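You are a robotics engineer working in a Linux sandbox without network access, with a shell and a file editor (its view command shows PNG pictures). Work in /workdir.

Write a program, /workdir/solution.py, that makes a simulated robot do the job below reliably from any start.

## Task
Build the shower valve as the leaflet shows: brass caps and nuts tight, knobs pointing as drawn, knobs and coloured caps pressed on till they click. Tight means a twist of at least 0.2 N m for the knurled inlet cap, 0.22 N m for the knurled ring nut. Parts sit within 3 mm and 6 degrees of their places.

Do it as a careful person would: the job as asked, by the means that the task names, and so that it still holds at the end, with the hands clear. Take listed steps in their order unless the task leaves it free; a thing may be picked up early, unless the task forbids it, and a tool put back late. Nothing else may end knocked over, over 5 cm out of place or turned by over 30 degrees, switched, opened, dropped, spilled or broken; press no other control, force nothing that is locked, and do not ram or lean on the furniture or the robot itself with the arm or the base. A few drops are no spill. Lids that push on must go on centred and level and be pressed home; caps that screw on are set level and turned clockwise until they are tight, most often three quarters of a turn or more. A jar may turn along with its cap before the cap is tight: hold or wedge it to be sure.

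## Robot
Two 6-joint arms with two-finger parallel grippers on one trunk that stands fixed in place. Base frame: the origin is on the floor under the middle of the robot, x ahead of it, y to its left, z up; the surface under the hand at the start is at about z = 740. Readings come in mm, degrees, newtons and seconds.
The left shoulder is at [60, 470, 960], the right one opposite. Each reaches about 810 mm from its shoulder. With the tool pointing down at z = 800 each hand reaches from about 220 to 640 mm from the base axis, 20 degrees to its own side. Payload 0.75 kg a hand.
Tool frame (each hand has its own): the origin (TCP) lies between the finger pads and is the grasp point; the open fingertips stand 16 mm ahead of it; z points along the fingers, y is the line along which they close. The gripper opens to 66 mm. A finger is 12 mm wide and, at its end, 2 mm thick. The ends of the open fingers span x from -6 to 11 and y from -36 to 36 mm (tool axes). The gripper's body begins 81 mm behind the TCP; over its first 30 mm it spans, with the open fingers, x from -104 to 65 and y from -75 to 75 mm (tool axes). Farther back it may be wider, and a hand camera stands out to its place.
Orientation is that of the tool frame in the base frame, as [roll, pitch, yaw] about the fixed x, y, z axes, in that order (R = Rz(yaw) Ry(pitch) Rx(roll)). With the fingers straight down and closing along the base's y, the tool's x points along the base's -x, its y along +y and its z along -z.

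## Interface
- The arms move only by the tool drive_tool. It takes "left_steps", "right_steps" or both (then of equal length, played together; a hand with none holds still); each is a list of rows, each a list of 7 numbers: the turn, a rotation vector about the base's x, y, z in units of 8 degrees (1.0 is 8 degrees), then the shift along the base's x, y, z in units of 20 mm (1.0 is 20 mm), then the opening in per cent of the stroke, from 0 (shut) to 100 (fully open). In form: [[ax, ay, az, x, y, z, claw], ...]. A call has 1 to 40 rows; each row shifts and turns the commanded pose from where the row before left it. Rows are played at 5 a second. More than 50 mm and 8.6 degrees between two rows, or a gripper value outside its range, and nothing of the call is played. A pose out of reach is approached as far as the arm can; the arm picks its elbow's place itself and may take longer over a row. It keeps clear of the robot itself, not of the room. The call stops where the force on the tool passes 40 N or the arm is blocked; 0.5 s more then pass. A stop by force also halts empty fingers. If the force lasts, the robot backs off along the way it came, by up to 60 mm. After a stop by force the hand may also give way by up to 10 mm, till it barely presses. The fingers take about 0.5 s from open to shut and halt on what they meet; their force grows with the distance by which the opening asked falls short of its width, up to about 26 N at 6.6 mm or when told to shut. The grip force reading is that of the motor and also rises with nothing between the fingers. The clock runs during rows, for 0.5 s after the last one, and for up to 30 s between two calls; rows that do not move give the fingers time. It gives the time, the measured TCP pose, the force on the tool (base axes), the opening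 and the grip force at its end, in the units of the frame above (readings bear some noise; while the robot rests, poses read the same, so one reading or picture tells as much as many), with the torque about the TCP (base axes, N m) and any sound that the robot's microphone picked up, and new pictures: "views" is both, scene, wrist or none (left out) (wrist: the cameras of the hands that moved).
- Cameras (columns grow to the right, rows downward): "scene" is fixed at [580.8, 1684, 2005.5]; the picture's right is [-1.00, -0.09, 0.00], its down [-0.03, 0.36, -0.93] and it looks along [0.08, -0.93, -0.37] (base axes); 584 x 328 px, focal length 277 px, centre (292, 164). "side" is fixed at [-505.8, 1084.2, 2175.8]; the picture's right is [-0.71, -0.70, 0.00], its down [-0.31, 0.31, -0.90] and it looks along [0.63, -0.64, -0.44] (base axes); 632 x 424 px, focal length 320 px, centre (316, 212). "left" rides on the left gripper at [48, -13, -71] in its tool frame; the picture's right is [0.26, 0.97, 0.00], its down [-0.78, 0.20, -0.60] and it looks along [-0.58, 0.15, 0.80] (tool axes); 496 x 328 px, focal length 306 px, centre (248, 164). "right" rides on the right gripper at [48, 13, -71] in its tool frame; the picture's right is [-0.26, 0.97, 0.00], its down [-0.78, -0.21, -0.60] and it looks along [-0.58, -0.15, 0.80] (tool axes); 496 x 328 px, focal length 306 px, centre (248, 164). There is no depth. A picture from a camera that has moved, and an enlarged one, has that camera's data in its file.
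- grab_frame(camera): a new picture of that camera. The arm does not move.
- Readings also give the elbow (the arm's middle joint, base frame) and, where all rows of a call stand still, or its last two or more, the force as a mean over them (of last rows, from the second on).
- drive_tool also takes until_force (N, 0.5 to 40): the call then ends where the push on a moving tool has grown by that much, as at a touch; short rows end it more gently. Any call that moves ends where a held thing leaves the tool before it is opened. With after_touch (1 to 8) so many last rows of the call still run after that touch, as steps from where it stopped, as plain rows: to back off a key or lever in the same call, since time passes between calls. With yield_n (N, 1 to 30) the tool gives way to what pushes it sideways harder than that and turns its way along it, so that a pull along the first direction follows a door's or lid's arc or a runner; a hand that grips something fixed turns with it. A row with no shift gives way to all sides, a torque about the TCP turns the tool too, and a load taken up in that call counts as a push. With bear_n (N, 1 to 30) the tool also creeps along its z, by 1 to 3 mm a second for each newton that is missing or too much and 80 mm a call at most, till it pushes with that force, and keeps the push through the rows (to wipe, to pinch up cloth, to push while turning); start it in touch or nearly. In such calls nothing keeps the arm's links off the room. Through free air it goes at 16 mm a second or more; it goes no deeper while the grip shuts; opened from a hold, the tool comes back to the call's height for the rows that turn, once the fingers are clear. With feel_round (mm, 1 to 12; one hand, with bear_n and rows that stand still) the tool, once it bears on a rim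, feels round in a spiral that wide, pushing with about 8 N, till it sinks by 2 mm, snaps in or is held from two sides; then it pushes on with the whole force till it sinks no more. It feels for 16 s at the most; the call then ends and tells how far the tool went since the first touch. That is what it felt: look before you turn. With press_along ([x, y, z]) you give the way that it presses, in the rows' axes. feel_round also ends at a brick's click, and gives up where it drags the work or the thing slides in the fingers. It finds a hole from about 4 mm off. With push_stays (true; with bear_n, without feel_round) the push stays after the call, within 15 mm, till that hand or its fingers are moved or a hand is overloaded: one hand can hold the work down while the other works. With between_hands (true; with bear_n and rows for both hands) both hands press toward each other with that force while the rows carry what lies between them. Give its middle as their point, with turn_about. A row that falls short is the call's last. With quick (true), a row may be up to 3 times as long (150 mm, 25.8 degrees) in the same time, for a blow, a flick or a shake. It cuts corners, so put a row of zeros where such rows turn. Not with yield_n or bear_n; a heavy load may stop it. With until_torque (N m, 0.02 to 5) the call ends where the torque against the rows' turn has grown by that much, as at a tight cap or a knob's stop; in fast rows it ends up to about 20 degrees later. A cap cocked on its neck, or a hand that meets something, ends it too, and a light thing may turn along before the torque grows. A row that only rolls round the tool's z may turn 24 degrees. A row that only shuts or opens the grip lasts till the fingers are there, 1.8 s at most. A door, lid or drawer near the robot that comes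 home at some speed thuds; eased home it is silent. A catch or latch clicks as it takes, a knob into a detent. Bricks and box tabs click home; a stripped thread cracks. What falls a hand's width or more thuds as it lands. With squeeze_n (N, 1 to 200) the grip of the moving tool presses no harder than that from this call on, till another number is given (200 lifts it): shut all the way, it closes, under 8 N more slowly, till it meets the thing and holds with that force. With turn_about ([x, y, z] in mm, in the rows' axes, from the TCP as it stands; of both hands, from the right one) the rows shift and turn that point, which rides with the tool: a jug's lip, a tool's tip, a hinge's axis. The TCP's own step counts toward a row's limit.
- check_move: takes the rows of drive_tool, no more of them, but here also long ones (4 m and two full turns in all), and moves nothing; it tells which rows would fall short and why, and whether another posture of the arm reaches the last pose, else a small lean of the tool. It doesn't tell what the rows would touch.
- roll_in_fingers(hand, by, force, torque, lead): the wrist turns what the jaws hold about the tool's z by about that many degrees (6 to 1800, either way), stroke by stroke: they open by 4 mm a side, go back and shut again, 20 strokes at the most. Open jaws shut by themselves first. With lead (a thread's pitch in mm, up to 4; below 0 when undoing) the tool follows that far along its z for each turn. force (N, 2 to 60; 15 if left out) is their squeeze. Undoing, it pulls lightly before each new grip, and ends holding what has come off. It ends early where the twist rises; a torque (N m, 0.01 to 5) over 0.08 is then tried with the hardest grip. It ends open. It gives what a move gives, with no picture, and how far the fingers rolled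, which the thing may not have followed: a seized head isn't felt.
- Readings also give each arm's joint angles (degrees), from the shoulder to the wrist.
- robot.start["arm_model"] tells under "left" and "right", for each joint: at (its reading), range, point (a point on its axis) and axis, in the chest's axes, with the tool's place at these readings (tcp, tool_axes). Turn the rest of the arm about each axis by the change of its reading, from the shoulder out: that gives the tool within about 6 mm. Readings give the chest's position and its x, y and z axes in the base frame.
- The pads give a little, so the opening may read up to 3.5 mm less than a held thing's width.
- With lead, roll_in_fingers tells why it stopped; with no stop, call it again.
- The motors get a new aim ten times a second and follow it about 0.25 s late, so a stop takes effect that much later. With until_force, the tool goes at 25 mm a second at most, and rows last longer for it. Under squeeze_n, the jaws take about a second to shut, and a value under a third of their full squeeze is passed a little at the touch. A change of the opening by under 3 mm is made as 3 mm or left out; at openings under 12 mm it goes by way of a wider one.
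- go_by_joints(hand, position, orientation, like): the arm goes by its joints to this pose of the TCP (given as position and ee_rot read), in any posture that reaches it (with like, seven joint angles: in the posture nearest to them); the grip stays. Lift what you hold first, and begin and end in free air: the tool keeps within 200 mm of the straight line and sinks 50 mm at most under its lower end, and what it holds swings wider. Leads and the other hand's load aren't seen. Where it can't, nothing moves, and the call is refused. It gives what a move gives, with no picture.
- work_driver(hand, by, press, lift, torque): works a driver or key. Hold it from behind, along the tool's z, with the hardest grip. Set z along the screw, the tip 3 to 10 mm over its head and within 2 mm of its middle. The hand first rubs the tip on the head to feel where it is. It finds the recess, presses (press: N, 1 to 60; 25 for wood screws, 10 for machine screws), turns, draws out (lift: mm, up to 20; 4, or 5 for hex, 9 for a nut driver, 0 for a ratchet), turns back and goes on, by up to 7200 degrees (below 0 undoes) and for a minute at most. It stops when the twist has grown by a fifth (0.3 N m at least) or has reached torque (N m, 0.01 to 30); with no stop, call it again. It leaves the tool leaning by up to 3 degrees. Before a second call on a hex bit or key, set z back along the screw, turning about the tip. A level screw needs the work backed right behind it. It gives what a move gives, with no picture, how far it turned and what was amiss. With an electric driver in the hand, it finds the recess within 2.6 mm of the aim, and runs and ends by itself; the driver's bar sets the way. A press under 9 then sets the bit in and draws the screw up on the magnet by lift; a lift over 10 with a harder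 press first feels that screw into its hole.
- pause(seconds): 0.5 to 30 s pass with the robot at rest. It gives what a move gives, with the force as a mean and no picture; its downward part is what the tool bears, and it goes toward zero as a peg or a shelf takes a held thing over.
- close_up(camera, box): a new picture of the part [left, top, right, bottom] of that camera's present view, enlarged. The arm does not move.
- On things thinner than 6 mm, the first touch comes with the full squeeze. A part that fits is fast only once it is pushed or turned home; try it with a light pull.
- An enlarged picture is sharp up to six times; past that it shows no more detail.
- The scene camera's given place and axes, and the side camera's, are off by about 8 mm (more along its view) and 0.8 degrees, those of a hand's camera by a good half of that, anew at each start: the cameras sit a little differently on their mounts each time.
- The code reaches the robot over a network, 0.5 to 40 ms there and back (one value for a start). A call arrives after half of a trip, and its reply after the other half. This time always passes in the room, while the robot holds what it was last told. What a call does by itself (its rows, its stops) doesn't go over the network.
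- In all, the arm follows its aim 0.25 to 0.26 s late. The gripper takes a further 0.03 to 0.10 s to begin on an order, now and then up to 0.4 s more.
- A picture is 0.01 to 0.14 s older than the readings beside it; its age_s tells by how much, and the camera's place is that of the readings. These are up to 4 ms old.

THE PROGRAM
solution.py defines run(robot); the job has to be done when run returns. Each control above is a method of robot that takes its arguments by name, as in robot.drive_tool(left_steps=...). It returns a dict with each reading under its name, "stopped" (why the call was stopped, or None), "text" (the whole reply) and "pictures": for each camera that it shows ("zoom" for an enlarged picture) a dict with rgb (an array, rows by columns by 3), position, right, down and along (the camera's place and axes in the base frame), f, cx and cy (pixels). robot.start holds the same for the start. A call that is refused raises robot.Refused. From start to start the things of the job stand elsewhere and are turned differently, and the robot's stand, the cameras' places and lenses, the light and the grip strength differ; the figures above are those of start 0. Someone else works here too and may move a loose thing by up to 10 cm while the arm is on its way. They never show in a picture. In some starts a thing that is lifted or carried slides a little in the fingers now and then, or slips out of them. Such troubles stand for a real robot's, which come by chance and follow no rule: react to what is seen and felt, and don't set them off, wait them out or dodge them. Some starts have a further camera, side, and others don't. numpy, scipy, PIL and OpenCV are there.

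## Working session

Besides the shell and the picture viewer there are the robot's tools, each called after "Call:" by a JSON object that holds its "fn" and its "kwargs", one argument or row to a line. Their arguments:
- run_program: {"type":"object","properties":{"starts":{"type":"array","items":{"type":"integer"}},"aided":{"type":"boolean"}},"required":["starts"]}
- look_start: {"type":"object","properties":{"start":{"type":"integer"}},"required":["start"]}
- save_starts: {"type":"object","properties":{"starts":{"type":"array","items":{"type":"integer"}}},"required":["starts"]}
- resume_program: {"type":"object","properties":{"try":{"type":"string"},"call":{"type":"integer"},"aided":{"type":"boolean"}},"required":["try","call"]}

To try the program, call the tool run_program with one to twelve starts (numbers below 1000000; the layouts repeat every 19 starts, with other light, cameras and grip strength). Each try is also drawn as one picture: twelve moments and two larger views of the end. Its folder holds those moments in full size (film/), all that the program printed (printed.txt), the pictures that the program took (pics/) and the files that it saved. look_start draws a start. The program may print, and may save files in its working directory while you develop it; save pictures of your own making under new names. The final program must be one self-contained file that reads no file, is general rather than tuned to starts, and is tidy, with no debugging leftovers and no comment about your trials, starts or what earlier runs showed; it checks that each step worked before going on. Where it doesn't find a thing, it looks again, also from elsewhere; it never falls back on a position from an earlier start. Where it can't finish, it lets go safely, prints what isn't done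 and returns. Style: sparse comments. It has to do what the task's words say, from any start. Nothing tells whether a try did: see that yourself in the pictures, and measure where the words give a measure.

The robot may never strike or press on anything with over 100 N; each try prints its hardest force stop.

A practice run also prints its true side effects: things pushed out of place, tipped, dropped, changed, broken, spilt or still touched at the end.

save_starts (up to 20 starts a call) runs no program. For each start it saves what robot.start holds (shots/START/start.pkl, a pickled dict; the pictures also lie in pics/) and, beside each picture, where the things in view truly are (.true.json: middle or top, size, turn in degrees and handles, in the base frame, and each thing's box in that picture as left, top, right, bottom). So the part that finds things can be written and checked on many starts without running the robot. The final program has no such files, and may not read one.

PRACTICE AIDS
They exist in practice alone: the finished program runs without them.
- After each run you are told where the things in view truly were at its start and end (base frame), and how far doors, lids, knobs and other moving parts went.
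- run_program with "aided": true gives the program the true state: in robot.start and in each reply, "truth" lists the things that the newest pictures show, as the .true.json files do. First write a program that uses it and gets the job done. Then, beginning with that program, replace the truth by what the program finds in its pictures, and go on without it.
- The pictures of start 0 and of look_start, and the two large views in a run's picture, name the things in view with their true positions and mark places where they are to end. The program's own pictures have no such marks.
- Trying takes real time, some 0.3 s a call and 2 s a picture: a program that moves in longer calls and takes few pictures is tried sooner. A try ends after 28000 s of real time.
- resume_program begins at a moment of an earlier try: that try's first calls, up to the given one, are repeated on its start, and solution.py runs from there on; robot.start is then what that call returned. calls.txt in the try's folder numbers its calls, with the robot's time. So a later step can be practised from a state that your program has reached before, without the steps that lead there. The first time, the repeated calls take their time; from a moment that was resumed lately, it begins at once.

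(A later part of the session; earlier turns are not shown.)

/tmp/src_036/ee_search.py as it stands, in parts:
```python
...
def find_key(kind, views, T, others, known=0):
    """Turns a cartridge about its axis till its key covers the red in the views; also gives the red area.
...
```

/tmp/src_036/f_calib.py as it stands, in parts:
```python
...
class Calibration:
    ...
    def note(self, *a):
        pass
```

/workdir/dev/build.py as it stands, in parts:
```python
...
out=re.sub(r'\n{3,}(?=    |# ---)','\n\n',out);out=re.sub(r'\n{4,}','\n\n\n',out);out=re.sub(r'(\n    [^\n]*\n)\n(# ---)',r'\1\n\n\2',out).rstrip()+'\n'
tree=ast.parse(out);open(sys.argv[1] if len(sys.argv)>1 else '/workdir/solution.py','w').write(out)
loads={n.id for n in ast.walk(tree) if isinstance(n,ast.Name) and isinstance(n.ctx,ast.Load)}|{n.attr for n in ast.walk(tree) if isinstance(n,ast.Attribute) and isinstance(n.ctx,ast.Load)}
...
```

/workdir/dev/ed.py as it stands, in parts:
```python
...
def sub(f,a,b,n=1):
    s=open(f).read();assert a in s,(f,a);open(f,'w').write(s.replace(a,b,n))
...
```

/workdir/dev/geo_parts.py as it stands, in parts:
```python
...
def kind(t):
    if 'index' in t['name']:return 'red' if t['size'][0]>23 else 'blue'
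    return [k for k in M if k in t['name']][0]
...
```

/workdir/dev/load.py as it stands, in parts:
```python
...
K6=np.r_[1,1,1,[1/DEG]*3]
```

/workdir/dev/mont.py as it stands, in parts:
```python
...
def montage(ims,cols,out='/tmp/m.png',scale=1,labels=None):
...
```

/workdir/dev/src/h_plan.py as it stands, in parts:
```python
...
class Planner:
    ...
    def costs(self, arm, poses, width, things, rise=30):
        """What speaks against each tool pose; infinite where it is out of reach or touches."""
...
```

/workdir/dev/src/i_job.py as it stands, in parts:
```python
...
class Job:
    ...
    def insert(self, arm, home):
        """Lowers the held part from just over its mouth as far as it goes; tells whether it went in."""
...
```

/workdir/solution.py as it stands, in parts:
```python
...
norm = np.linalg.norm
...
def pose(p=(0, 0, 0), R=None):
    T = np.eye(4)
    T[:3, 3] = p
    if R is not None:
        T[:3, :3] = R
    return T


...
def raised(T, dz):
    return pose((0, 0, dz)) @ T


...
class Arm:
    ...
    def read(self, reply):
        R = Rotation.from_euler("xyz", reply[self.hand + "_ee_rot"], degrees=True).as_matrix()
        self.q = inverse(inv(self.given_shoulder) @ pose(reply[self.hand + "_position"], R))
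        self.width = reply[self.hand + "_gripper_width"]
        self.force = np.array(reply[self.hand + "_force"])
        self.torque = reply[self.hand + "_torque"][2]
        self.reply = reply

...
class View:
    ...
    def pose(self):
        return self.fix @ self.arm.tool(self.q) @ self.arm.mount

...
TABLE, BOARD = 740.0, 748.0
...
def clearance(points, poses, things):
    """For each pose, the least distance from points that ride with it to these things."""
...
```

```bash
cd /workdir/dev; awk 'length>120{print FILENAME": "FNR": "$0}' src/*.py; grep -n "U, area = find_key" -A3 src/i_job.py; grep -n "def complete" -A16 src/i_job.py; cat src/z_run.py; cat stub.py; cat ed.py; ls ../runs | tail -12
```

```text
src/ee_search.py: 37:         image = cv2.morphologyEx(image, operation, cv2.getStructuringElement(cv2.MORPH_ELLIPSE, (size // 6 * 2 + 1,) * 2))
src/g_bench.py: 219:         note("inspect", part.kind.name, apply(T, part.shape.middle), angle(T[:3, 2], Z) / DEG, share, truth_near(part.kind, T))
src/h_plan.py: 68:             costs += 6 * ((norm(poses[:, :3, 3] - T[:3, 3], axis=1) < 20) & (norm(poses[:, :3, :3] - T[:3, :3], axis=(1, 2)) < 0.6))
src/h_plan.py: 93:             costs[i[clearance(fingers, raised(local[i], 2 * TABLE), [(kind.shape, pose(2 * TABLE * Z))]) < 0.7]] = np.inf
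src/i_job.py: 31:             note("effort", effort, plan and (plan[0].hand, plan[1][:3, 3], angle(plan[1][:3, 2], -Z) / DEG, gap(plan[2], body.T) * K6))
src/i_job.py: 259:              np.array([Sight(kind.shape, v, U, 400, others).score(U[None], 0.5) for v in views]).ravel(), truth_near(kind, U))
253:            U, area = find_key(kind, views, U, others, 4)
254-            note("key", area)
255-        for view in views:
256-            show(view, [others[0], (kind.shape, U)], others[1:])
410:    def complete(self, step, tries=9):
411-        for attempt in range(1, tries + 1):
412-            try:
413-                if attempt > 1:
414-                    self.recover()
415-                    self.bench.follow_body(self.bench.busy, 4)
416-                return self.build(step)
417-            except Exception as trouble:
418-                note("TROUBLE", repr(trouble), "" if isinstance(trouble, Trouble) else traceback.format_exc()[-700:])
419-                if attempt == tries:
420-                    raise
421-
422-    def withdraw(self, after_mishap):
423-        """Leaves both hands empty and clear of the work."""
424-        moves = [self.recover] * 2 * after_mishap + [arm.park for arm in self.bench.arms]
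425-        for move in moves:
426-            try:


def run(robot):
    job = Job(robot)
    try:
        job.bench.take_stock()
        for step in STEPS:
            job.complete(step)
    except Exception as trouble:
        print("Stopped:", trouble)
    undone = [step[0].name for step in STEPS if step not in job.bench.fitted]
    job.withdraw(bool(undone))
    print("Not done: " + ", ".join(undone) if undone else "The shower valve is built.")
exec(open('/workdir/dev/exp.py').read())
def run(robot):
    play(robot)
import os
os.chdir('/workdir/dev/src')
def sub(f,a,b,n=1):
    s=open(f).read();assert a in s,(f,a);open(f,'w').write(s.replace(a,b,n))
def block(f,start,end,new):
    s=open(f).read();a=s.index(start);b=s.index(end,a+1) if end else len(s);open(f,'w').write(s[:a]+new+s[b:])
033_start110
034_start107
035_start107
036_start111
036_start112
036_start113
036_start117
036_start119
036_start120
036_start121
036_start124
037_start107
```

```bash
cd /workdir; ls runs/036_start111; cat runs/036_start111/printed.txt | tail -20; grep -n "note(" dev/src/i_job.py | head -60
```

```text
calls.txt
film
film.png
log.pkl
log.txt
pics
printed.txt
show_035.jpg
show_036.jpg
show_037.jpg
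show_038.jpg
show_039.jpg
show_040.jpg
show_041.jpg
show_042.jpg
show_043.jpg
show_044.jpg
show_045.jpg
show_046.jpg
show_047.jpg
show_048.jpg
show_049.jpg
show_050.jpg
show_051.jpg
show_052.jpg
show_053.jpg
show_054.jpg
show_055.jpg
show_056.jpg
show_057.jpg
show_058.jpg
show_059.jpg
show_060.jpg
show_061.jpg
show_062.jpg
show_063.jpg
show_064.jpg
show_065.jpg
show_066.jpg
show_067.jpg
show_068.jpg
show_069.jpg
show_070.jpg
show_071.jpg
show_072.jpg
show_073.jpg
show_074.jpg
show_075.jpg
show_076.jpg
show_077.jpg
show_078.jpg
show_079.jpg
show_080.jpg
show_081.jpg
show_082.jpg
show_083.jpg
show_084.jpg
show_085.jpg
show_086.jpg
show_087.jpg
show_088.jpg
show_089.jpg
show_090.jpg
show_091.jpg
show_092.jpg
show_093.jpg
show_094.jpg
show_095.jpg
show_096.jpg
show_097.jpg
show_098.jpg
show_099.jpg
show_100.jpg
show_101.jpg
show_102.jpg
show_103.jpg
show_104.jpg
show_105.jpg
show_106.jpg
show_107.jpg
show_108.jpg
show_109.jpg
show_110.jpg
show_111.jpg
show_112.jpg
show_113.jpg
show_114.jpg
show_115.jpg
show_116.jpg
show_117.jpg
show_118.jpg
show_119.jpg
show_120.jpg
show_121.jpg
show_122.jpg
show_123.jpg
show_124.jpg
show_125.jpg
show_126.jpg
show_127.jpg
show_128.jpg
show_129.jpg
show_130.jpg
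show_131.jpg
show_132.jpg
show_133.jpg
show_134.jpg
show_136.jpg
show_137.jpg
show_138.jpg
show_139.jpg
show_140.jpg
show_141.jpg
show_142.jpg
show_143.jpg
show_144.jpg
show_145.jpg
show_146.jpg
show_147.jpg
show_148.jpg
show_149.jpg
show_150.jpg
show_151.jpg
show_152.jpg
show_153.jpg
show_154.jpg
show_155.jpg
show_156.jpg
show_157.jpg
show_158.jpg
show_159.jpg
show_160.jpg
show_161.jpg
show_162.jpg
show_163.jpg
show_164.jpg
show_165.jpg
show_166.jpg
show_167.jpg
show_168.jpg
show_169.jpg
show_170.jpg
show_171.jpg
show_172.jpg
show_173.jpg
show_174.jpg
show_175.jpg
show_176.jpg
show_177.jpg
show_178.jpg
show_179.jpg
show_180.jpg
show_181.jpg
show_182.jpg
show_183.jpg
show_184.jpg
show_185.jpg
show_186.jpg
show_187.jpg
show_188.jpg
show_189.jpg
show_190.jpg
show_191.jpg
show_192.jpg
show_193.jpg
show_194.jpg
show_195.jpg
show_196.jpg
show_197.jpg
show_198.jpg
show_199.jpg
solution.py
state_cal.pkl
state_s0.pkl
state_s1.pkl
state_s10.pkl
state_s11.pkl
state_s12.pkl
state_s13.pkl
state_s14.pkl
state_s15.pkl
state_s2.pkl
state_s3.pkl
state_s4.pkl
state_s5.pkl
state_s6.pkl
state_s7.pkl
state_s8.pkl
state_s9.pkl
16 steps 1604 s
31:            note("effort", effort, plan and (plan[0].hand, plan[1][:3, 3], angle(plan[1][:3, 2], -Z) / DEG, gap(plan[2], body.T) * K6))
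43:                note("slid", arm.force, arm.torque, arm.width, gap(arm.tool() @ held, goal) * K6)
46:            note("block", arm.width)
61:        note("pre", kind.name, gap(T, part.T) * K6, share)
74:        note("grip", width, gap(held, inv(grasp)) * K6, arm.force)
105:            note("slid?", gap(U, T)[:3], met, better)
109:        note("held", gap(inv(tool) @ T, self.held) * K6, met, arm.width)
129:            note("set down", arm.force, gap(arm.tool() @ self.held, goal) * K6)
150:        note("body", gap(seen, body.T) * K6, met, gap(side, seen)[:3], met2)
214:        note("insert", foot(), *log, arm.heard)
254:            note("key", area)
258:        note("MEASURE", kind.name, F[:3, 3], angle(F[:3, 2], Z) / DEG, heading(F[:, 0]) / DEG, met,
289:        note("press", *log, arm.heard)
306:        note("tighten", log, arm.width)
336:        note("screw", turned / DEG, np.array(peaks), arm.heard)
346:            note("plan", kind.name, part.tilt() / DEG, cost, grasp is not None and angle(grasp[:3, 2], -Z) / DEG)
418:                note("TROUBLE", repr(trouble), "" if isinstance(trouble, Trouble) else traceback.format_exc()[-700:])
```

```bash
cd /workdir/dev; export OPENBLAS_NUM_THREADS=1; cat > /tmp/e.py <<'EOF'
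exec(open('/workdir/dev/ed.py').read())
sub('ee_search.py','''        image = cv2.morphologyEx(image, operation, cv2.getStructuringElement(cv2.MORPH_ELLIPSE, (size // 6 * 2 + 1,) * 2))
''','''        disc = cv2.getStructuringElement(cv2.MORPH_ELLIPSE, (size // 6 * 2 + 1,) * 2)
        image = cv2.morphologyEx(image, operation, disc)
''')
sub('h_plan.py','''            costs += 6 * ((norm(poses[:, :3, 3] - T[:3, 3], axis=1) < 20) & (norm(poses[:, :3, :3] - T[:3, :3], axis=(1, 2)) < 0.6))
''','''            off = (poses - T)[:, :3]
            costs += 6 * ((norm(off[..., 3], axis=1) < 20) & (norm(off[..., :3], axis=(1, 2)) < 0.6))
''')
sub('h_plan.py','''            costs[i[clearance(fingers, raised(local[i], 2 * TABLE), [(kind.shape, pose(2 * TABLE * Z))]) < 0.7]] = np.inf
''','''            apart = clearance(fingers, raised(local[i], 2 * TABLE), [(kind.shape, pose(2 * TABLE * Z))])
            costs[i[apart < 0.7]] = np.inf
''')
sub('i_job.py','''            U, area = find_key(kind, views, U, others, 4)
            note("key", area)
''','''            U = find_key(kind, views, U, others, 4)[0]
''')
sub('i_job.py','''                if attempt == tries:
                    raise
''','''                if attempt == tries:
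                    raise
                print("Trying again:", trouble)
''')
EOF
python /tmp/e.py; python build.py; python - <<'EOF'
import re
s=open('/workdir/solution.py').read()
L=s.split('\n')
for i,l in enumerate(L):
    if l.startswith('# ---'): print(i, repr(L[i-3][:20]), repr(L[i-2]), repr(L[i-1]), l[-20:], repr(L[i+1]), repr(L[i+2][:20]))
print(re.findall(r'truth|note\(|show\(|log\b|K6|traceback|open\(',s))
EOF
cat exp.py
```

```text
2172 lines; unused [] undefined set() long 0
6 'from scipy.optimize ' 'from scipy.spatial.transform import Rotation' '' ----------- geometry '' 'X, Y, Z = np.eye(3)'
79 '    return pose(T[:3' '' '' --------- kinematics '' 'UPPER, CRANK, FORE, '
123 '    return np.array(' '' '' ------------- motion '' 'TIP = 16.0'
378 '        self.travel(' '' '' ----------- pictures '' 'BRASS, WHITE, GREY, '
522 '        return shift' '' '' ------------- models '' ''
805 '    return T' '' '' ------------- things '' 'TABLE, BOARD = 740.0'
975 '        return self.' '' '' ---------- searching '' 'RESTING = (0, 22, 50'
1164 '    return [part for' '' '' -------- calibration '' ''
1276 '        return sum(s' '' '' ---------- the bench '' 'MIDDLE = (260, 640, '
1510 '        raise Troubl' '' '' ----------- planning '' 'PAD = 3.0'
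1758 '        return best[' '' '' ------------ the job '' 'PITCH = 1.5'
['log']
exec(open('/workdir/dev/load.py').read());exec(open('/workdir/dev/hooks.py').read())
import traceback
def play(robot,path=None,last=16):
    robot=RB[0]=Spy(robot);job=load_state(path,robot) if path else Job(robot);b=job.bench
    try:
        if not path:
            b.take_stock()
            note('parts',len(b.parts),[(p.kind.name,round(p.tilt()/DEG)) for p in b.parts if p.tilt()>10*DEG]);save_state('cal',job)
        for step in STEPS[len(b.fitted):last]:
            job.complete(step);note('DONE',STEPS.index(step),step[0].name);save_state(f's{STEPS.index(step)}',job)
        job.withdraw(False)
    except Exception as e:
        note('FAILED',traceback.format_exc()[-900:])
    finally:
        print(len(b.fitted),'steps',round(robot.t),'s');dump(robot,b)
```

```bash
cd /workdir/dev; export OPENBLAS_NUM_THREADS=1; cp -r src /tmp/src_038; time (python t_plan.py 0 3 7 11 15 2>&1 | tail -30 | cut -c1-200); pgrep -af "mon" | head; free -m; df -h /workdir | tail -1
```

```text
0 0s 3:t56>0(L50) 9s 12s
3 0s 8:c7 9s 15:c9 8s
7 0s 1s 1:t89>90(L90) 1:t90>0(L55) 3:t74>0(L50) 3s 4s 10s 14s
11 0s 0s 1s 1s 2s 3s 3:t87>0(L60) 3s 4:EFFORT9 4:t81>0(L50) 6:EFFORT9 8:EFFORT9 22s
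15 0s 1s 1s 9s 15:t88>90(L100) 15:t90>0(L50) 13s
12595 [kdamond.0]
               total        used        free      shared  buff/cache   available
Mem:            3984         409        3340          13         469        3574
Swap:              0           0           0
/dev/vda        252G  6.5G   75G   8% /
real	1m11.101s
user	1m9.574s
sys	0m0.702s
```

Call:
{"fn": "run_program", "kwargs": {
  "starts": [190,191,192,193,194,195,196,197],
  "aided": false
}}

```text
start 190: the program ran to its end; ended at 1624 s after 1220 calls; force stops 1, the hardest at 40 N; side effects: none; picture: runs/038_start190/film.png
truly, at the start (base frame, mm): shower valve body middle [539.0, 18.0, 770.0], turned -92.0 degrees; check valve insert middle [612.0, 268.0, 760.0], turned -109.0 degrees; chrome sleeve middle [545.0, -147.0, 768.0], turned -163.0 degrees; chrome sleeve middle [495.0, -403.0, 770.0], turned -62.0 degrees; thermostat cartridge middle [494.0, 434.0, 780.0], turned -14.0 degrees; flow cartridge middle [569.0, 376.0, 780.0], turned -69.0 degrees; stop ring middle [586.0, 438.0, 753.0], turned 95.0 degrees; cover plate middle [573.0, -285.0, 760.0], turned -90.0 degrees; knurled inlet cap middle [627.0, 192.0, 754.0], turned -141.0 degrees; knurled ring nut middle [463.0, 189.0, 753.0], turned -31.0 degrees; knurled ring nut middle [375.0, 443.0, 756.0], turned 85.0 degrees; temperature knob middle [500.0, -255.0, 764.0], turned -99.0 degrees; lever knob middle [386.0, -305.0, 764.0], turned -125.0 degrees; valve parts board middle [480.0, 325.0, 744.0], turned -90.0 degrees; valve trim board middle [483.0, -285.0, 748.0], turned -90.0 degrees; green plug middle [674.0, 357.0, 754.0], turned -90.0 degrees
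truly, at the end (base frame, mm): shower valve body middle [378.0, -17.0, 770.0], turned -82.0 degrees; chrome sleeve middle [378.0, -56.0, 797.0], turned -157.0 degrees; chrome sleeve middle [368.0, 20.0, 797.0], turned -21.0 degrees; thermostat cartridge middle [368.0, 20.0, 807.0], turned -86.0 degrees; flow cartridge middle [378.0, -55.0, 807.0], turned -82.0 degrees; cover plate middle [373.0, -18.0, 792.0], turned -82.0 degrees; knurled inlet cap middle [387.0, -119.0, 782.0], turned 51.0 degrees; knurled inlet cap middle [360.0, 84.0, 782.0], turned 142.0 degrees; knurled ring nut middle [378.0, -55.0, 800.0], turned -177.0 degrees; knurled ring nut middle [368.0, 20.0, 800.0], turned -11.0 degrees; temperature knob middle [365.0, 19.0, 837.0], turned -82.0 degrees; lever knob middle [368.0, -57.0, 837.0], turned -82.0 degrees; index cap middle [368.0, 20.0, 853.0], turned -57.0 degrees; index cap middle [378.0, -55.0, 853.0], turned -110.0 degrees; valve parts board middle [480.0, 325.0, 744.0], turned -90.0 degrees; valve trim board middle [483.0, -285.0, 748.0], turned -90.0 degrees
The shower valve is built.

start 191: the program ran to its end; ended at 1466 s after 1111 calls; force stops 0; side effects: none; picture: runs/038_start191/film.png
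truly, at the start (base frame, mm): shower valve body middle [465.0, -25.0, 770.0], turned 76.0 degrees; chrome sleeve middle [330.0, -223.0, 770.0], turned 28.0 degrees; chrome sleeve middle [364.0, -467.0, 770.0], turned -83.0 degrees; thermostat cartridge middle [449.0, 289.0, 780.0], turned 9.0 degrees; flow cartridge middle [505.0, 272.0, 780.0], turned -90.0 degrees; stop ring middle [416.0, 141.0, 750.0], turned 105.0 degrees; cover plate middle [503.0, -342.0, 760.0], turned -90.0 degrees; knurled inlet cap middle [306.0, 232.0, 760.0], turned -103.0 degrees; knurled inlet cap middle [480.0, 191.0, 760.0], turned -113.0 degrees; knurled ring nut middle [300.0, 331.0, 756.0], turned 176.0 degrees; knurled ring nut middle [519.0, 332.0, 756.0], turned 122.0 degrees; temperature knob middle [459.0, -463.0, 764.0], turned -168.0 degrees; lever knob middle [400.0, -350.0, 764.0], turned -130.0 degrees; index cap middle [380.0, -289.0, 755.0], turned 15.0 degrees; valve parts board middle [430.0, 275.0, 744.0], turned -90.0 degrees; green plug middle [624.0, 349.0, 754.0], turned -90.0 degrees
truly, at the end (base frame, mm): shower valve body middle [363.0, -121.0, 770.0], turned 12.0 degrees; check valve insert middle [464.0, -104.0, 778.0], turned -80.0 degrees; chrome sleeve middle [401.0, -117.0, 797.0], turned 18.0 degrees; chrome sleeve middle [327.0, -134.0, 797.0], turned -25.0 degrees; thermostat cartridge middle [326.0, -134.0, 807.0], turned 11.0 degrees; flow cartridge middle [401.0, -117.0, 807.0], turned 11.0 degrees; stop ring middle [327.0, -134.0, 823.0], turned 166.0 degrees; cover plate middle [365.0, -126.0, 792.0], turned 13.0 degrees; knurled inlet cap middle [463.0, -103.0, 782.0], turned -139.0 degrees; knurled inlet cap middle [264.0, -147.0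, 782.0], turned 157.0 degrees; knurled ring nut middle [327.0, -134.0, 800.0], turned 122.0 degrees; knurled ring nut middle [401.0, -117.0, 800.0], turned 62.0 degrees; temperature knob middle [327.0, -136.0, 837.0], turned 13.0 degrees; lever knob middle [403.0, -128.0, 837.0], turned 11.0 degrees; index cap middle [326.0, -134.0, 853.0], turned 117.0 degrees; index cap middle [401.0, -117.0, 853.0], turned 28.0 degrees
The shower valve is built.

start 192: the program ran to its end; ended at 1704 s after 1344 calls; force stops 1, the hardest at 40 N; side effects: none; picture: runs/038_start192/film.png
truly, at the start (base frame, mm): shower valve body middle [487.0, 45.0, 770.0], turned -58.0 degrees; check valve insert middle [552.0, 452.0, 760.0], turned -146.0 degrees; chrome sleeve middle [433.0, -351.0, 770.0], turned -117.0 degrees; check valve insert middle [518.0, 295.0, 760.0], turned 159.0 degrees; chrome sleeve middle [308.0, -303.0, 770.0], turned -92.0 degrees; thermostat cartridge middle [380.0, 303.0, 780.0], turned 103.0 degrees; flow cartridge middle [492.0, 472.0, 780.0], turned -24.0 degrees; stop ring middle [425.0, 503.0, 753.0], turned 146.0 degrees; cover plate middle [504.0, -234.0, 760.0], turned -87.0 degrees; knurled inlet cap middle [445.0, 334.0, 760.0], turned 80.0 degrees; knurled inlet cap middle [578.0, 358.0, 754.0], turned -98.0 degrees; knurled ring nut middle [311.0, 263.0, 756.0], turned 83.0 degrees; knurled ring nut middle [371.0, 365.0, 756.0], turned -46.0 degrees; temperature knob middle [296.0, -185.0, 764.0], turned -169.0 degrees; lever knob middle [382.0, -233.0, 764.0], turned -74.0 degrees; index cap middle [364.0, -139.0, 755.0], turned -67.0 degrees
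truly, at the end (base frame, mm): shower valve body middle [382.0, -58.0, 770.0], turned -178.0 degrees; chrome sleeve middle [419.0, -53.0, 797.0], turned -88.0 degrees; chrome sleeve middle [343.0, -56.0, 797.0], turned -83.0 degrees; thermostat cartridge middle [419.0, -52.0, 807.0], turned -177.0 degrees; flow cartridge middle [343.0, -56.0, 807.0], turned -178.0 degrees; stop ring middle [419.0, -52.0, 823.0], turned 17.0 degrees; cover plate middle [380.0, -54.0, 792.0], turned -178.0 degrees; knurled inlet cap middle [483.0, -50.0, 782.0], turned -64.0 degrees; knurled inlet cap middle [280.0, -57.0, 782.0], turned -128.0 degrees; knurled ring nut middle [344.0, -55.0, 800.0], turned -23.0 degrees; knurled ring nut middle [419.0, -52.0, 800.0], turned 176.0 degrees; temperature knob middle [419.0, -50.0, 837.0], turned -178.0 degrees; lever knob middle [343.0, -45.0, 837.0], turned -177.0 degrees; index cap middle [419.0, -52.0, 853.0], turned -102.0 degrees; index cap middle [343.0, -56.0, 853.0], turned -142.0 degrees; valve parts board middle [420.0, 382.0, 744.0], turned -91.0 degrees
The shower valve is built.

start 193: the program ran to its end; ended at 2769 s after 1994 calls; force stops 1, the hardest at 52 N; side effects: sv flow knob on the floor; picture: runs/038_start193/film.png
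truly, at the start (base frame, mm): shower valve body middle [480.0, 37.0, 770.0], turned -82.0 degrees; check valve insert middle [593.0, 301.0, 760.0], turned 95.0 degrees; chrome sleeve middle [415.0, -397.0, 770.0], turned -163.0 degrees; check valve insert middle [476.0, 372.0, 760.0], turned 26.0 degrees; chrome sleeve middle [600.0, -171.0, 767.0], turned 7.0 degrees; thermostat cartridge middle [427.0, 355.0, 780.0], turned -95.0 degrees; flow cartridge middle [533.0, 292.0, 780.0], turned -101.0 degrees; stop ring middle [342.0, 371.0, 752.0], turned -164.0 degrees; cover plate middle [558.0, -302.0, 760.0], turned -95.0 degrees; knurled inlet cap middle [577.0, 231.0, 760.0], turned -166.0 degrees; knurled inlet cap middle [422.0, 203.0, 760.0], turned 145.0 degrees; knurled ring nut middle [395.0, 295.0, 756.0], turned 27.0 degrees; knurled ring nut middle [495.0, 453.0, 755.0], turned -101.0 degrees; temperature knob middle [476.0, -229.0, 764.0], turned -124.0 degrees; lever knob middle [362.0, -291.0, 764.0], turned -16.0 degrees; index cap middle [336.0, -174.0, 749.0], turned 107.0 degrees
truly, at the end (base frame, mm): shower valve body middle [425.0, -80.0, 770.0], turned -12.0 degrees; chrome sleeve middle [387.0, -78.0, 797.0], turned -132.0 degrees; chrome sleeve middle [462.0, -93.0, 797.0], turned 18.0 degrees; flow cartridge middle [462.0, -92.0, 807.0], turned -12.0 degrees; cover plate middle [424.0, -86.0, 792.0], turned -12.0 degrees; knurled inlet cap middle [325.0, -63.0, 782.0], turned -133.0 degrees; temperature knob middle [387.0, -78.0, 837.0], turned -14.0 degrees; lever knob middle [460.0, 244.0, 17.0], turned -20.0 degrees; index cap middle [360.0, -420.0, 749.0], turned -137.0 degrees; valve parts board middle [480.0, 325.0, 744.0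], turned -90.0 degrees; valve trim board middle [471.0, -294.0, 748.0], turned -97.0 degrees; red plug middle [674.0, -443.0, 754.0], turned -90.0 degrees; red plug middle [674.0, -401.0, 754.0], turned -90.0 degrees; green plug middle [674.0, 399.0, 754.0], turned -90.0 degrees; yellow plug middle [674.0, -359.0, 754.0], turned -90.0 degrees; yellow plug middle [674.0, -317.0, 754.0], turned -90.0 degrees
Trying again: the grip on the cover plate failed
Trying again: the cover plate does not sit right
Trying again: the lever knob was not found
Trying again: the lever knob was not found
Trying again: the lever knob was not found
Trying again: the lever knob was not found
Trying again: the lever knob was not found
Trying again: the lever knob was not found
Trying again: the lever knob was not found
Trying again: the lever knob was not found
Stopped: the lever knob was not found
Not done: lever knob, red cap, blue cap

start 194: the program ran to its end; ended at 1544 s after 1164 calls; force stops 1, the hardest at 44 N; side effects: none; picture: runs/038_start194/film.png
truly, at the start (base frame, mm): shower valve body middle [480.0, -9.0, 770.0], turned 127.0 degrees; chrome sleeve middle [431.0, -214.0, 770.0], turned -73.0 degrees; check valve insert middle [527.0, 381.0, 760.0], turned 164.0 degrees; chrome sleeve middle [551.0, -200.0, 767.0], turned -49.0 degrees; thermostat cartridge middle [515.0, 325.0, 780.0], turned -12.0 degrees; flow cartridge middle [306.0, 169.0, 780.0], turned -5.0 degrees; cover plate middle [520.0, -335.0, 760.0], turned -90.0 degrees; knurled inlet cap middle [313.0, 256.0, 760.0], turned 125.0 degrees; knurled inlet cap middle [558.0, 241.0, 756.0], turned 160.0 degrees; knurled ring nut middle [343.0, 328.0, 756.0], turned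 -69.0 degrees; knurled ring nut middle [373.0, 399.0, 753.0], turned -79.0 degrees; temperature knob middle [361.0, -274.0, 764.0], turned 83.0 degrees; lever knob middle [310.0, -375.0, 764.0], turned -146.0 degrees; index cap middle [329.0, -454.0, 755.0], turned 40.0 degrees; valve parts board middle [410.0, 263.0, 744.0], turned -89.0 degrees; green plug middle [624.0, 307.0, 754.0], turned -90.0 degrees
truly, at the end (base frame, mm): shower valve body middle [369.0, -135.0, 770.0], turned 178.0 degrees; chrome sleeve middle [407.0, -132.0, 797.0], turned -71.0 degrees; chrome sleeve middle [331.0, -130.0, 797.0], turned -49.0 degrees; thermostat cartridge middle [407.0, -132.0, 807.0], turned 178.0 degrees; flow cartridge middle [332.0, -129.0, 807.0], turned 178.0 degrees; stop ring middle [407.0, -131.0, 823.0], turned 89.0 degrees; cover plate middle [369.0, -131.0, 792.0], turned 178.0 degrees; knurled inlet cap middle [471.0, -134.0, 782.0], turned 52.0 degrees; knurled inlet cap middle [268.0, -127.0, 782.0], turned 71.0 degrees; knurled ring nut middle [407.0, -132.0, 800.0], turned -114.0 degrees; knurled ring nut middle [331.0, -129.0, 800.0], turned 139.0 degrees; temperature knob middle [408.0, -129.0, 837.0], turned 178.0 degrees; lever knob middle [332.0, -118.0, 837.0], turned 179.0 degrees; index cap middle [407.0, -132.0, 853.0], turned 76.0 degrees; index cap middle [332.0, -129.0, 853.0], turned 121.0 degrees; valve trim board middle [430.0, -335.0, 748.0], turned -90.0 degrees
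The shower valve is built.

start 195: the program ran to its end; ended at 1729 s after 1281 calls; force stops 0; side effects: none; picture: runs/038_start195/film.png
truly, at the start (base frame, mm): shower valve body middle [413.0, -16.0, 770.0], turned -27.0 degrees; check valve insert middle [273.0, 390.0, 747.0], turned -89.0 degrees; chrome sleeve middle [450.0, -198.0, 768.0], turned -56.0 degrees; check valve insert middle [342.0, 228.0, 760.0], turned -147.0 degrees; chrome sleeve middle [397.0, -306.0, 770.0], turned -176.0 degrees; thermostat cartridge middle [554.0, 380.0, 780.0], turned -88.0 degrees; flow cartridge middle [561.0, 273.0, 780.0], turned 1.0 degrees; stop ring middle [533.0, 152.0, 753.0], turned 127.0 degrees; cover plate middle [507.0, -330.0, 760.0], turned -85.0 degrees; knurled inlet cap middle [383.0, 154.0, 760.0], turned -50.0 degrees; knurled inlet cap middle [273.0, 267.0, 754.0], turned -178.0 degrees; knurled ring nut middle [445.0, 354.0, 756.0], turned -88.0 degrees; knurled ring nut middle [316.0, 179.0, 756.0], turned -85.0 degrees; temperature knob middle [331.0, -265.0, 764.0], turned -85.0 degrees; lever knob middle [329.0, -346.0, 764.0], turned -85.0 degrees; index cap middle [335.0, -470.0, 755.0], turned -20.0 degrees
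truly, at the end (base frame, mm): shower valve body middle [381.0, -97.0, 770.0], turned 157.0 degrees; chrome sleeve middle [347.0, -78.0, 797.0], turned -101.0 degrees; chrome sleeve middle [417.0, -108.0, 797.0], turned -172.0 degrees; thermostat cartridge middle [417.0, -107.0, 807.0], turned 159.0 degrees; flow cartridge middle [347.0, -78.0, 807.0], turned 158.0 degrees; stop ring middle [417.0, -107.0, 823.0], turned 94.0 degrees; cover plate middle [383.0, -93.0, 792.0], turned 157.0 degrees; knurled inlet cap middle [476.0, -132.0, 782.0], turned -7.0 degrees; knurled inlet cap middle [288.0, -53.0, 782.0], turned 151.0 degrees; knurled ring nut middle [417.0, -108.0, 800.0], turned -145.0 degrees; knurled ring nut middle [347.0, -78.0, 800.0], turned -112.0 degrees; temperature knob middle [418.0, -105.0, 837.0], turned 157.0 degrees; lever knob middle [352.0, -68.0, 837.0], turned 157.0 degrees; index cap middle [417.0, -107.0, 853.0], turned 23.0 degrees; index cap middle [347.0, -78.0, 853.0], turned 38.0 degrees; valve trim board middle [418.0, -338.0, 748.0], turned -85.0 degrees
Trying again: the inlet cap is not between the fingers
The shower valve is built.

start 196: the program ran to its end; ended at 1857 s after 1386 calls; force stops 0; side effects: none; picture: runs/038_start196/film.png
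truly, at the start (base frame, mm): shower valve body middle [493.0, 65.0, 770.0], turned -119.0 degrees; check valve insert middle [349.0, 367.0, 760.0], turned 77.0 degrees; chrome sleeve middle [465.0, -122.0, 770.0], turned -162.0 degrees; check valve insert middle [318.0, 234.0, 747.0], turned -180.0 degrees; chrome sleeve middle [431.0, -245.0, 770.0], turned -89.0 degrees; thermostat cartridge middle [554.0, 375.0, 780.0], turned 93.0 degrees; flow cartridge middle [468.0, 201.0, 755.0], turned -18.0 degrees; stop ring middle [449.0, 383.0, 753.0], turned -145.0 degrees; cover plate middle [521.0, -244.0, 760.0], turned -89.0 degrees; knurled inlet cap middle [398.0, 321.0, 760.0], turned -112.0 degrees; knurled inlet cap middle [574.0, 511.0, 758.0], turned -25.0 degrees; knurled ring nut middle [384.0, 498.0, 756.0], turned 137.0 degrees; knurled ring nut middle [561.0, 258.0, 753.0], turned -173.0 degrees; temperature knob middle [546.0, -125.0, 764.0], turned -12.0 degrees; lever knob middle [343.0, -246.0, 764.0], turned -89.0 degrees; index cap middle [291.0, -366.0, 747.0], turned 161.0 degrees
truly, at the end (base frame, mm): shower valve body middle [398.0, -57.0, 770.0], turned 178.0 degrees; chrome sleeve middle [360.0, -52.0, 797.0], turned -179.0 degrees; chrome sleeve middle [436.0, -55.0, 797.0], turned -77.0 degrees; thermostat cartridge middle [437.0, -54.0, 807.0], turned -179.0 degrees; flow cartridge middle [360.0, -51.0, 807.0], turned 177.0 degrees; stop ring middle [437.0, -54.0, 823.0], turned 150.0 degrees; cover plate middle [398.0, -54.0, 792.0], turned 178.0 degrees; knurled inlet cap middle [501.0, -57.0, 782.0], turned 174.0 degrees; knurled inlet cap middle [297.0, -49.0, 782.0], turned 119.0 degrees; knurled ring nut middle [437.0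, -54.0, 800.0], turned 46.0 degrees; knurled ring nut middle [361.0, -51.0, 800.0], turned 135.0 degrees; temperature knob middle [437.0, -52.0, 837.0], turned 178.0 degrees; lever knob middle [361.0, -41.0, 837.0], turned 179.0 degrees; index cap middle [437.0, -54.0, 853.0], turned 137.0 degrees; index cap middle [360.0, -51.0, 853.0], turned 110.0 degrees; valve parts board middle [431.0, 383.0, 744.0], turned -88.0 degrees
Trying again: the check valve is no longer where it was
Trying again: the sleeve is not home
The shower valve is built.

start 197: the program ran to its end; ended at 1574 s after 1185 calls; force stops 0; side effects: none; picture: runs/038_start197/film.png
truly, at the start (base frame, mm): shower valve body middle [437.0, -52.0, 770.0], turned -36.0 degrees; check valve insert middle [392.0, 267.0, 760.0], turned -4.0 degrees; chrome sleeve middle [434.0, -464.0, 770.0], turned 6.0 degrees; check valve insert middle [268.0, 184.0, 747.0], turned 93.0 degrees; chrome sleeve middle [416.0, -319.0, 770.0], turned 50.0 degrees; thermostat cartridge middle [470.0, 385.0, 780.0], turned 137.0 degrees; flow cartridge middle [415.0, 155.0, 780.0], turned 77.0 degrees; stop ring middle [554.0, 305.0, 753.0], turned -32.0 degrees; cover plate middle [517.0, -364.0, 760.0], turned -90.0 degrees; knurled inlet cap middle [360.0, 127.0, 754.0], turned 10.0 degrees; knurled inlet cap middle [484.0, 268.0, 760.0], turned 12.0 degrees; knurled ring nut middle [335.0, 352.0, 756.0], turned 44.0 degrees; knurled ring nut middle [311.0, 283.0, 756.0], turned 36.0 degrees; temperature knob middle [295.0, -258.0, 764.0], turned -169.0 degrees; lever knob middle [338.0, -364.0, 764.0], turned -90.0 degrees; index cap middle [375.0, -419.0, 755.0], turned 83.0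 degrees
truly, at the end (base frame, mm): shower valve body middle [369.0, -126.0, 770.0], turned 18.0 degrees; chrome sleeve middle [406.0, -119.0, 797.0], turned 54.0 degrees; chrome sleeve middle [334.0, -143.0, 797.0], turned 66.0 degrees; flow cartridge middle [407.0, -119.0, 807.0], turned 18.0 degrees; cover plate middle [370.0, -132.0, 792.0], turned 18.0 degrees; knurled inlet cap middle [467.0, -98.0, 782.0], turned -43.0 degrees; knurled inlet cap middle [274.0, -163.0, 782.0], turned -70.0 degrees; temperature knob middle [335.0, -145.0, 837.0], turned 19.0 degrees; lever knob middle [410.0, -129.0, 837.0], turned 18.0 degrees; index cap middle [335.0, -143.0, 853.0], turned 120.0 degrees; index cap middle [407.0, -119.0, 853.0], turned 178.0 degrees; valve trim board middle [427.0, -364.0, 748.0], turned -90.0 degrees; valve parts board middle [430.0, 275.0, 744.0], turned -90.0 degrees; red plug middle [624.0, -451.0, 754.0], turned -90.0 degrees; red plug middle [624.0, -493.0, 754.0], turned -90.0 degrees; yellow plug middle [624.0, -409.0, 754.0], turned -90.0 degrees
The shower valve is built.
```

```bash
cd /workdir; ls runs/038_start193 runs/038_start193/film | head -40; ls runs/038_start193/pics | wc -l; wc -l runs/038_start193/calls.txt; grep -n -i -E "stop|thud|heard" runs/038_start193/calls.txt | cut -c1-220 | tail -30; head -c 1200 runs/038_start193/calls.txt
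```

```text
runs/038_start193:
calls.txt
film
film.png
pics
printed.txt
solution.py

runs/038_start193/film:
00_0s.png
01_55s.png
02_158s.png
03_251s.png
04_392s.png
05_611s.png
06_931s.png
07_1148s.png
08_1413s.png
09_1743s.png
10_2260s.png
11_2769s.png
1366
1994 runs/038_start193/calls.txt
1 3.5 s drive_tool
2 5.1 s drive_tool
3 5.2 s grab_frame
4 7.5 s drive_tool
5 7.6 s grab_frame
6 10.7 s drive_tool
7 10.8 s grab_frame
8 13.3 s drive_tool
9 13.3 s grab_frame
10 15.1 s drive_tool
11 15.1 s grab_frame
12 18.1 s drive_tool
13 18.1 s grab_frame
14 20.5 s drive_tool
15 20.5 s grab_frame
16 23.0 s drive_tool
17 23.0 s grab_frame
18 29.1 s drive_tool
19 29.1 s grab_frame
20 30.7 s drive_tool
21 30.7 s grab_frame
22 32.9 s drive_tool
23 32.9 s grab_frame
24 34.9 s drive_tool
25 34.9 s grab_frame
26 36.7 s drive_tool
27 36.7 s grab_frame
28 39.3 s drive_tool
29 39.3 s grab_frame
30 41.3 s drive_tool
31 41.3 s grab_frame
32 43.2 s drive_tool
33 43.2 s grab_frame
34 44.8 s drive_tool
35 44.8 s grab_frame
36 49.5 s drive_tool
37 51.7 s drive_tool
38 51.7 s grab_frame
39 55.1 s drive_tool
40 55.1 s grab_frame
41 57.3 s drive_tool
42 57.3 s grab_frame
43 60.7 s drive_tool
44 60.7 s grab_frame
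45 62.9 s drive_tool
46 62.9 s grab_frame
47 64.7 s drive_tool
48 64.7 s grab_frame
49 70.9 s drive_tool
50 71.0 s grab_frame
51 72.5 s drive_tool
52 72.5 s grab_frame
53 74.7 s drive_tool
54 74.7 s grab_frame
55 76.5 s drive_tool
56 76.5 s grab_frame
57 78.3 s drive_tool
58 78.3 s grab_fr
```

View /workdir/runs/038_start193/film.png

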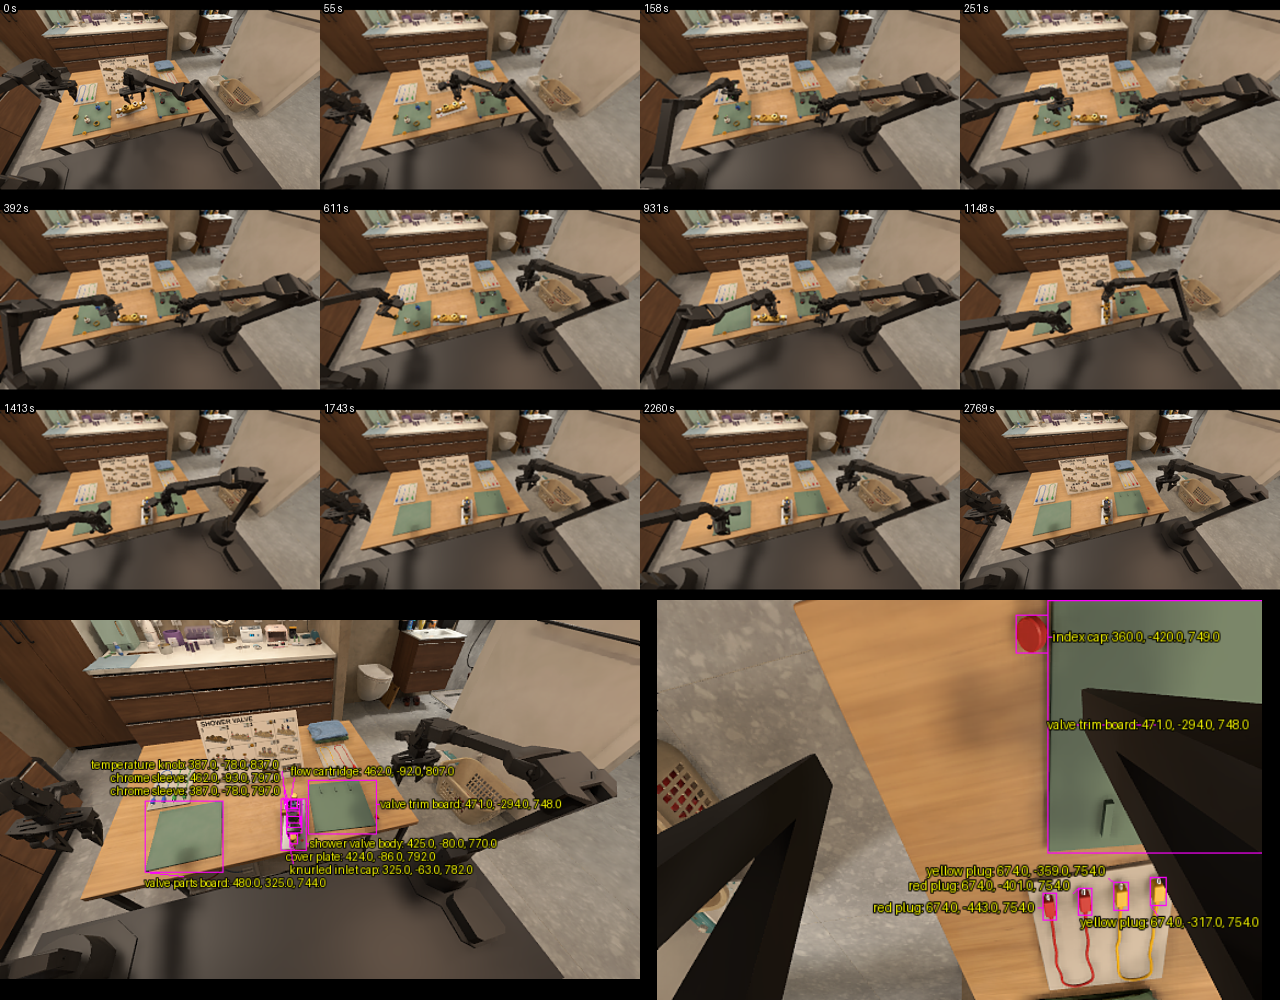

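```bash
cd /workdir; awk '$2>1150 && $2<1700 && $4!="drive_tool"{printf "%s:%s:%s ", $1,$2,substr($4,1,1)}' runs/038_start193/calls.txt; echo; ls runs/038_start193/pics | grep png | sed -n '250,420p' | tr '\n' ' '; cat dev/sm.py; cat runs/038_start193/pics/$(ls runs/038_start193/pics | grep json | sed -n 300p)
```

```text
813:1159.2:c 814:1159.2:c 816:1162.5:c 818:1165.8:c 820:1169.3:c 831:1187.4:g 833:1190.3:c 835:1193.5:c 837:1197.8:c 848:1213.0:c 850:1214.9:c 851:1214.9:c 871:1243.5:c 872:1243.5:c 877:1253.0:g 879:1255.1:g 880:1255.2:c 881:1255.2:c 883:1258.2:c 885:1261.3:c 887:1265.2:g 889:1267.2:g 891:1270.0:g 893:1273.0:g 895:1276.2:g 897:1280.2:c 899:1283.4:c 901:1288.2:c 909:1301.4:c 911:1303.0:c 912:1303.0:c 922:1313.7:c 923:1313.8:c 939:1331.8:c 940:1331.8:c 942:1335.1:c 944:1338.3:c 946:1342.0:g 948:1343.8:g 950:1346.6:g 952:1349.8:g 954:1353.2:g 956:1357.3:g 958:1358.9:g 960:1361.1:g 962:1362.9:g 964:1364.7:g 966:1367.3:g 968:1369.3:g 970:1371.1:g 972:1372.7:g 974:1377.9:g 976:1379.5:g 978:1381.7:g 980:1383.5:g 982:1385.3:g 984:1387.9:g 986:1389.9:g 988:1391.7:g 990:1393.3:g 992:1398.8:g 994:1400.8:g 996:1403.6:g 998:1406.7:g 1000:1410.2:g 1002:1413.5:c 1004:1416.7:c 1007:1423.9:g 1009:1425.9:g 1011:1428.7:g 1013:1431.7:g 1015:1435.1:g 1017:1441.4:c 1019:1444.7:c 1021:1448.4:g 1023:1450.5:g 1025:1453.5:g 1027:1456.5:g 1029:1459.9:g 1031:1465.5:c 1033:1468.7:c 1036:1475.9:g 1038:1477.5:g 1040:1479.7:g 1042:1481.5:g 1044:1483.3:g 1046:1485.9:g 1048:1487.9:g 1050:1489.7:g 1052:1491.3:g 1056:1497.9:g 1058:1501.3:g 1060:1502.9:g 1062:1505.1:g 1064:1506.9:g 1066:1508.7:g 1068:1511.3:g 1070:1513.3:g 1072:1515.1:g 1074:1516.7:g 1076:1521.7:g 1078:1523.3:g 1080:1525.5:g 1082:1527.3:g 1084:1529.1:g 1086:1531.7:g 1088:1533.7:g 1090:1535.5:g 1092:1537.1:g 1094:1542.1:g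 1096:1543.7:g 1098:1546.0:g 1100:1547.7:g 1102:1549.5:g 1104:1552.2:g 1106:1554.2:g 1108:1556.0:g 1110:1557.5:g 1112:1563.0:g 1114:1565.1:g 1116:1567.9:g 1118:1570.9:g 1120:1574.3:g 1123:1581.8:g 1125:1583.8:g 1127:1586.6:g 1129:1589.6:g 1131:1593.0:g 1133:1599.3:c 1135:1602.5:c 1137:1606.3:g 1139:1608.3:g 1141:1611.1:g 1143:1614.1:g 1145:1617.5:g 1147:1623.1:c 1149:1626.3:c 1152:1633.1:g 1154:1634.7:g 1156:1637.0:g 1158:1638.8:g 1160:1640.5:g 1162:1643.2:g 1164:1645.2:g 1166:1647.0:g 1168:1648.5:g 1172:1655.4:g 1174:1658.8:g 1176:1660.4:g 1178:1662.6:g 1180:1664.5:g 1182:1666.3:g 1184:1668.9:g 1186:1670.9:g 1188:1672.7:g 1190:1674.3:g 1192:1679.5:g 1194:1681.0:g 1196:1683.2:g 1198:1685.1:g 1200:1686.9:g 1202:1689.5:g 1204:1691.5:g 1206:1693.3:g 1208:1694.9:g 1210:1699.7:g 
1428_left.png 142_zoom.png 1430_left.png 1432_zoom.png 1434_zoom.png 1436_left.png 1438_left.png 1441_left.png 1443_left.png 1445_left.png 1447_zoom.png 1449_zoom.png 144_zoom.png 1452_right.png 1454_right.png 1456_right.png 1458_right.png 1460_right.png 1462_right.png 1464_right.png 1466_right.png 1468_right.png 146_zoom.png 1472_right.png 1474_right.png 1476_right.png 1478_right.png 1480_right.png 1482_right.png 1484_right.png 1486_right.png 1488_right.png 1490_right.png 1492_right.png 1494_right.png 1496_right.png 1498_right.png 149_zoom.png 1500_right.png 1502_right.png 1504_right.png 1506_right.png 1508_right.png 1510_right.png 1512_right.png 1514_right.png 1516_right.png 1518_right.png 1520_right.png 1522_right.png 1525_right.png 1527_right.png 1529_right.png 1531_right.png 1533_right.png 1535_right.png 1537_right.png 1540_left.png 1542_left.png 1544_left.png 1546_left.png 1548_left.png 1550_zoom.png 1552_zoom.png 1554_left.png 1556_left.png 1558_left.png 155_zoom.png 1560_left.png 1562_left.png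 1564_zoom.png 1566_zoom.png 1569_right.png 1571_right.png 1573_right.png 1575_right.png 1577_right.png 1579_right.png 1581_right.png 1583_right.png 1585_right.png 1589_right.png 158_zoom.png 1591_right.png 1593_right.png 1595_right.png 1598_right.png 159_zoom.png 1600_right.png 1602_right.png 1604_right.png 1606_right.png 1608_right.png 1610_right.png 1612_right.png 1614_right.png 1616_right.png 1618_right.png 1620_right.png 1622_right.png 1624_right.png 1626_right.png 1628_right.png 1630_right.png 1632_right.png 1634_right.png 1636_right.png 1638_right.png 1640_right.png 1642_right.png 1644_right.png 1646_right.png 1648_right.png 1650_right.png 1652_right.png 1654_right.png 1657_left.png 1659_left.png 1661_left.png 1663_left.png 1665_left.png 1667_zoom.png 1669_zoom.png 1671_left.png 1673_left.png 1675_left.png 1677_left.png 1679_left.png 1682_zoom.png 1684_zoom.png 1687_right.png 1689_right.png 1691_right.png 1693_right.png 1695_right.png 1697_right.png 1699_right.png 169_zoom.png 1701_right.png 1703_right.png 1707_right.png 1709_right.png 170_zoom.png 1711_right.png 1713_right.png 1715_right.png 1717_right.png 1719_right.png 1721_right.png 1723_right.png 1725_right.png 1727_right.png 1729_right.png 1731_right.png 1733_right.png 1735_right.png 1737_right.png 1739_right.png 1741_right.png 1743_right.png 1745_right.png 1747_right.png 1749_right.png 1751_right.png 1753_right.png 1755_right.png 1757_right.png 1759_right.png 1761_right.png 1763_right.png 1765_right.png # sm.py RUN:call,call RUN:call ... [cols] [scale]
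import sys,glob,cv2,re
sys.path.insert(0,'/workdir/dev')
from mont import montage
ims=[];labels=[];rest=[a for a in sys.argv[1:] if ':' not in a]
for a in sys.argv[1:]:
    if ':' in a:
        r,calls=a.split(':');run=sorted(glob.glob(f'/workdir/runs/{r}*'))[0]
        for c,i in re.findall(r'\[(\d+) t\d+\] show (\d+)',open(run+'/log.txt').read()):
            if c in calls.split(',') or not calls:ims.append(cv2.imread(f'{run}/show_{int(i):03d}.jpg')[...,::-1]);labels.append(r[-3:]+':'+c)
montage(ims,int(rest[0]) if rest else 4,scale=float(rest[1]) if len(rest)>1 else 1,labels=labels)
{"position": [390.6, -473.9, 1032.0], "right": [-0.5107, 0.8569, -0.0708], "down": [0.734, 0.4773, 0.4831], "along": [0.4478, 0.1947, -0.8726], "f": 306.4, "cx": 248.0, "cy": 164.0, "age_s": 0.032}
```

```bash
cd /workdir/dev; cat > pm.py <<'EOF'
# pm.py RUN a b cols scale : the program's own pictures of calls a..b
import sys,glob,cv2,re,os
sys.path.insert(0,'/workdir/dev')
from mont import montage
run=sorted(glob.glob(f'/workdir/runs/{sys.argv[1]}*'))[0];a,b=int(sys.argv[2]),int(sys.argv[3])
fs=sorted((int(os.path.basename(f).split('_')[0]),f) for f in glob.glob(run+'/pics/*.png'))
fs=[(c,f) for c,f in fs if a<=c<=b]
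montage([cv2.imread(f)[...,::-1] for c,f in fs],int(sys.argv[4]),scale=float(sys.argv[5]),labels=[os.path.basename(f)[:-4] for c,f in fs])
print(len(fs))
EOF
python pm.py 038_start193 812 902 5 0.62; awk '$1>=812 && $1<=902{printf "%s:%s:%s ", $1,$2,substr($4,1,1)}' ../runs/038_start193/calls.txt
```

```text
20
812:1159.1:d 813:1159.2:c 814:1159.2:c 815:1162.5:d 816:1162.5:c 817:1165.7:d 818:1165.8:c 819:1169.3:d 820:1169.3:c 821:1171.1:d 822:1171.8:d 823:1173.2:d 824:1174.6:d 825:1175.5:d 826:1177.1:d 827:1177.8:d 828:1178.6:d 829:1182.5:d 830:1187.4:d 831:1187.4:g 832:1190.2:d 833:1190.3:c 834:1193.4:d 835:1193.5:c 836:1197.7:d 837:1197.8:c 838:1199.5:d 839:1200.3:d 840:1201.6:d 841:1202.4:d 842:1203.1:d 843:1203.9:d 844:1205.2:d 845:1206.7:d 846:1208.2:d 847:1213.0:d 848:1213.0:c 849:1214.8:d 850:1214.9:c 851:1214.9:c 852:1216.5:d 853:1218.1:d 854:1218.8:d 855:1219.6:d 856:1220.9:d 857:1224.1:d 858:1225.8:d 859:1227.6:d 860:1229.3:d 861:1230.7:d 862:1231.4:d 863:1232.2:d 864:1233.5:d 865:1236.7:d 866:1238.5:d 867:1240.2:d 868:1241.0:d 869:1241.9:d 870:1243.5:d 871:1243.5:c 872:1243.5:c 873:1245.1:d 874:1245.9:d 875:1248.8:d 876:1253.0:d 877:1253.0:g 878:1255.1:d 879:1255.1:g 880:1255.2:c 881:1255.2:c 882:1258.1:d 883:1258.2:c 884:1261.3:d 885:1261.3:c 886:1265.2:d 887:1265.2:g 888:1267.2:d 889:1267.2:g 890:1270.0:d 891:1270.0:g 892:1273.0:d 893:1273.0:g 894:1276.2:d 895:1276.2:g 896:1280.1:d 897:1280.2:c 898:1283.3:d 899:1283.4:c 900:1288.1:d 901:1288.2:c 902:1290.1:d 
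```

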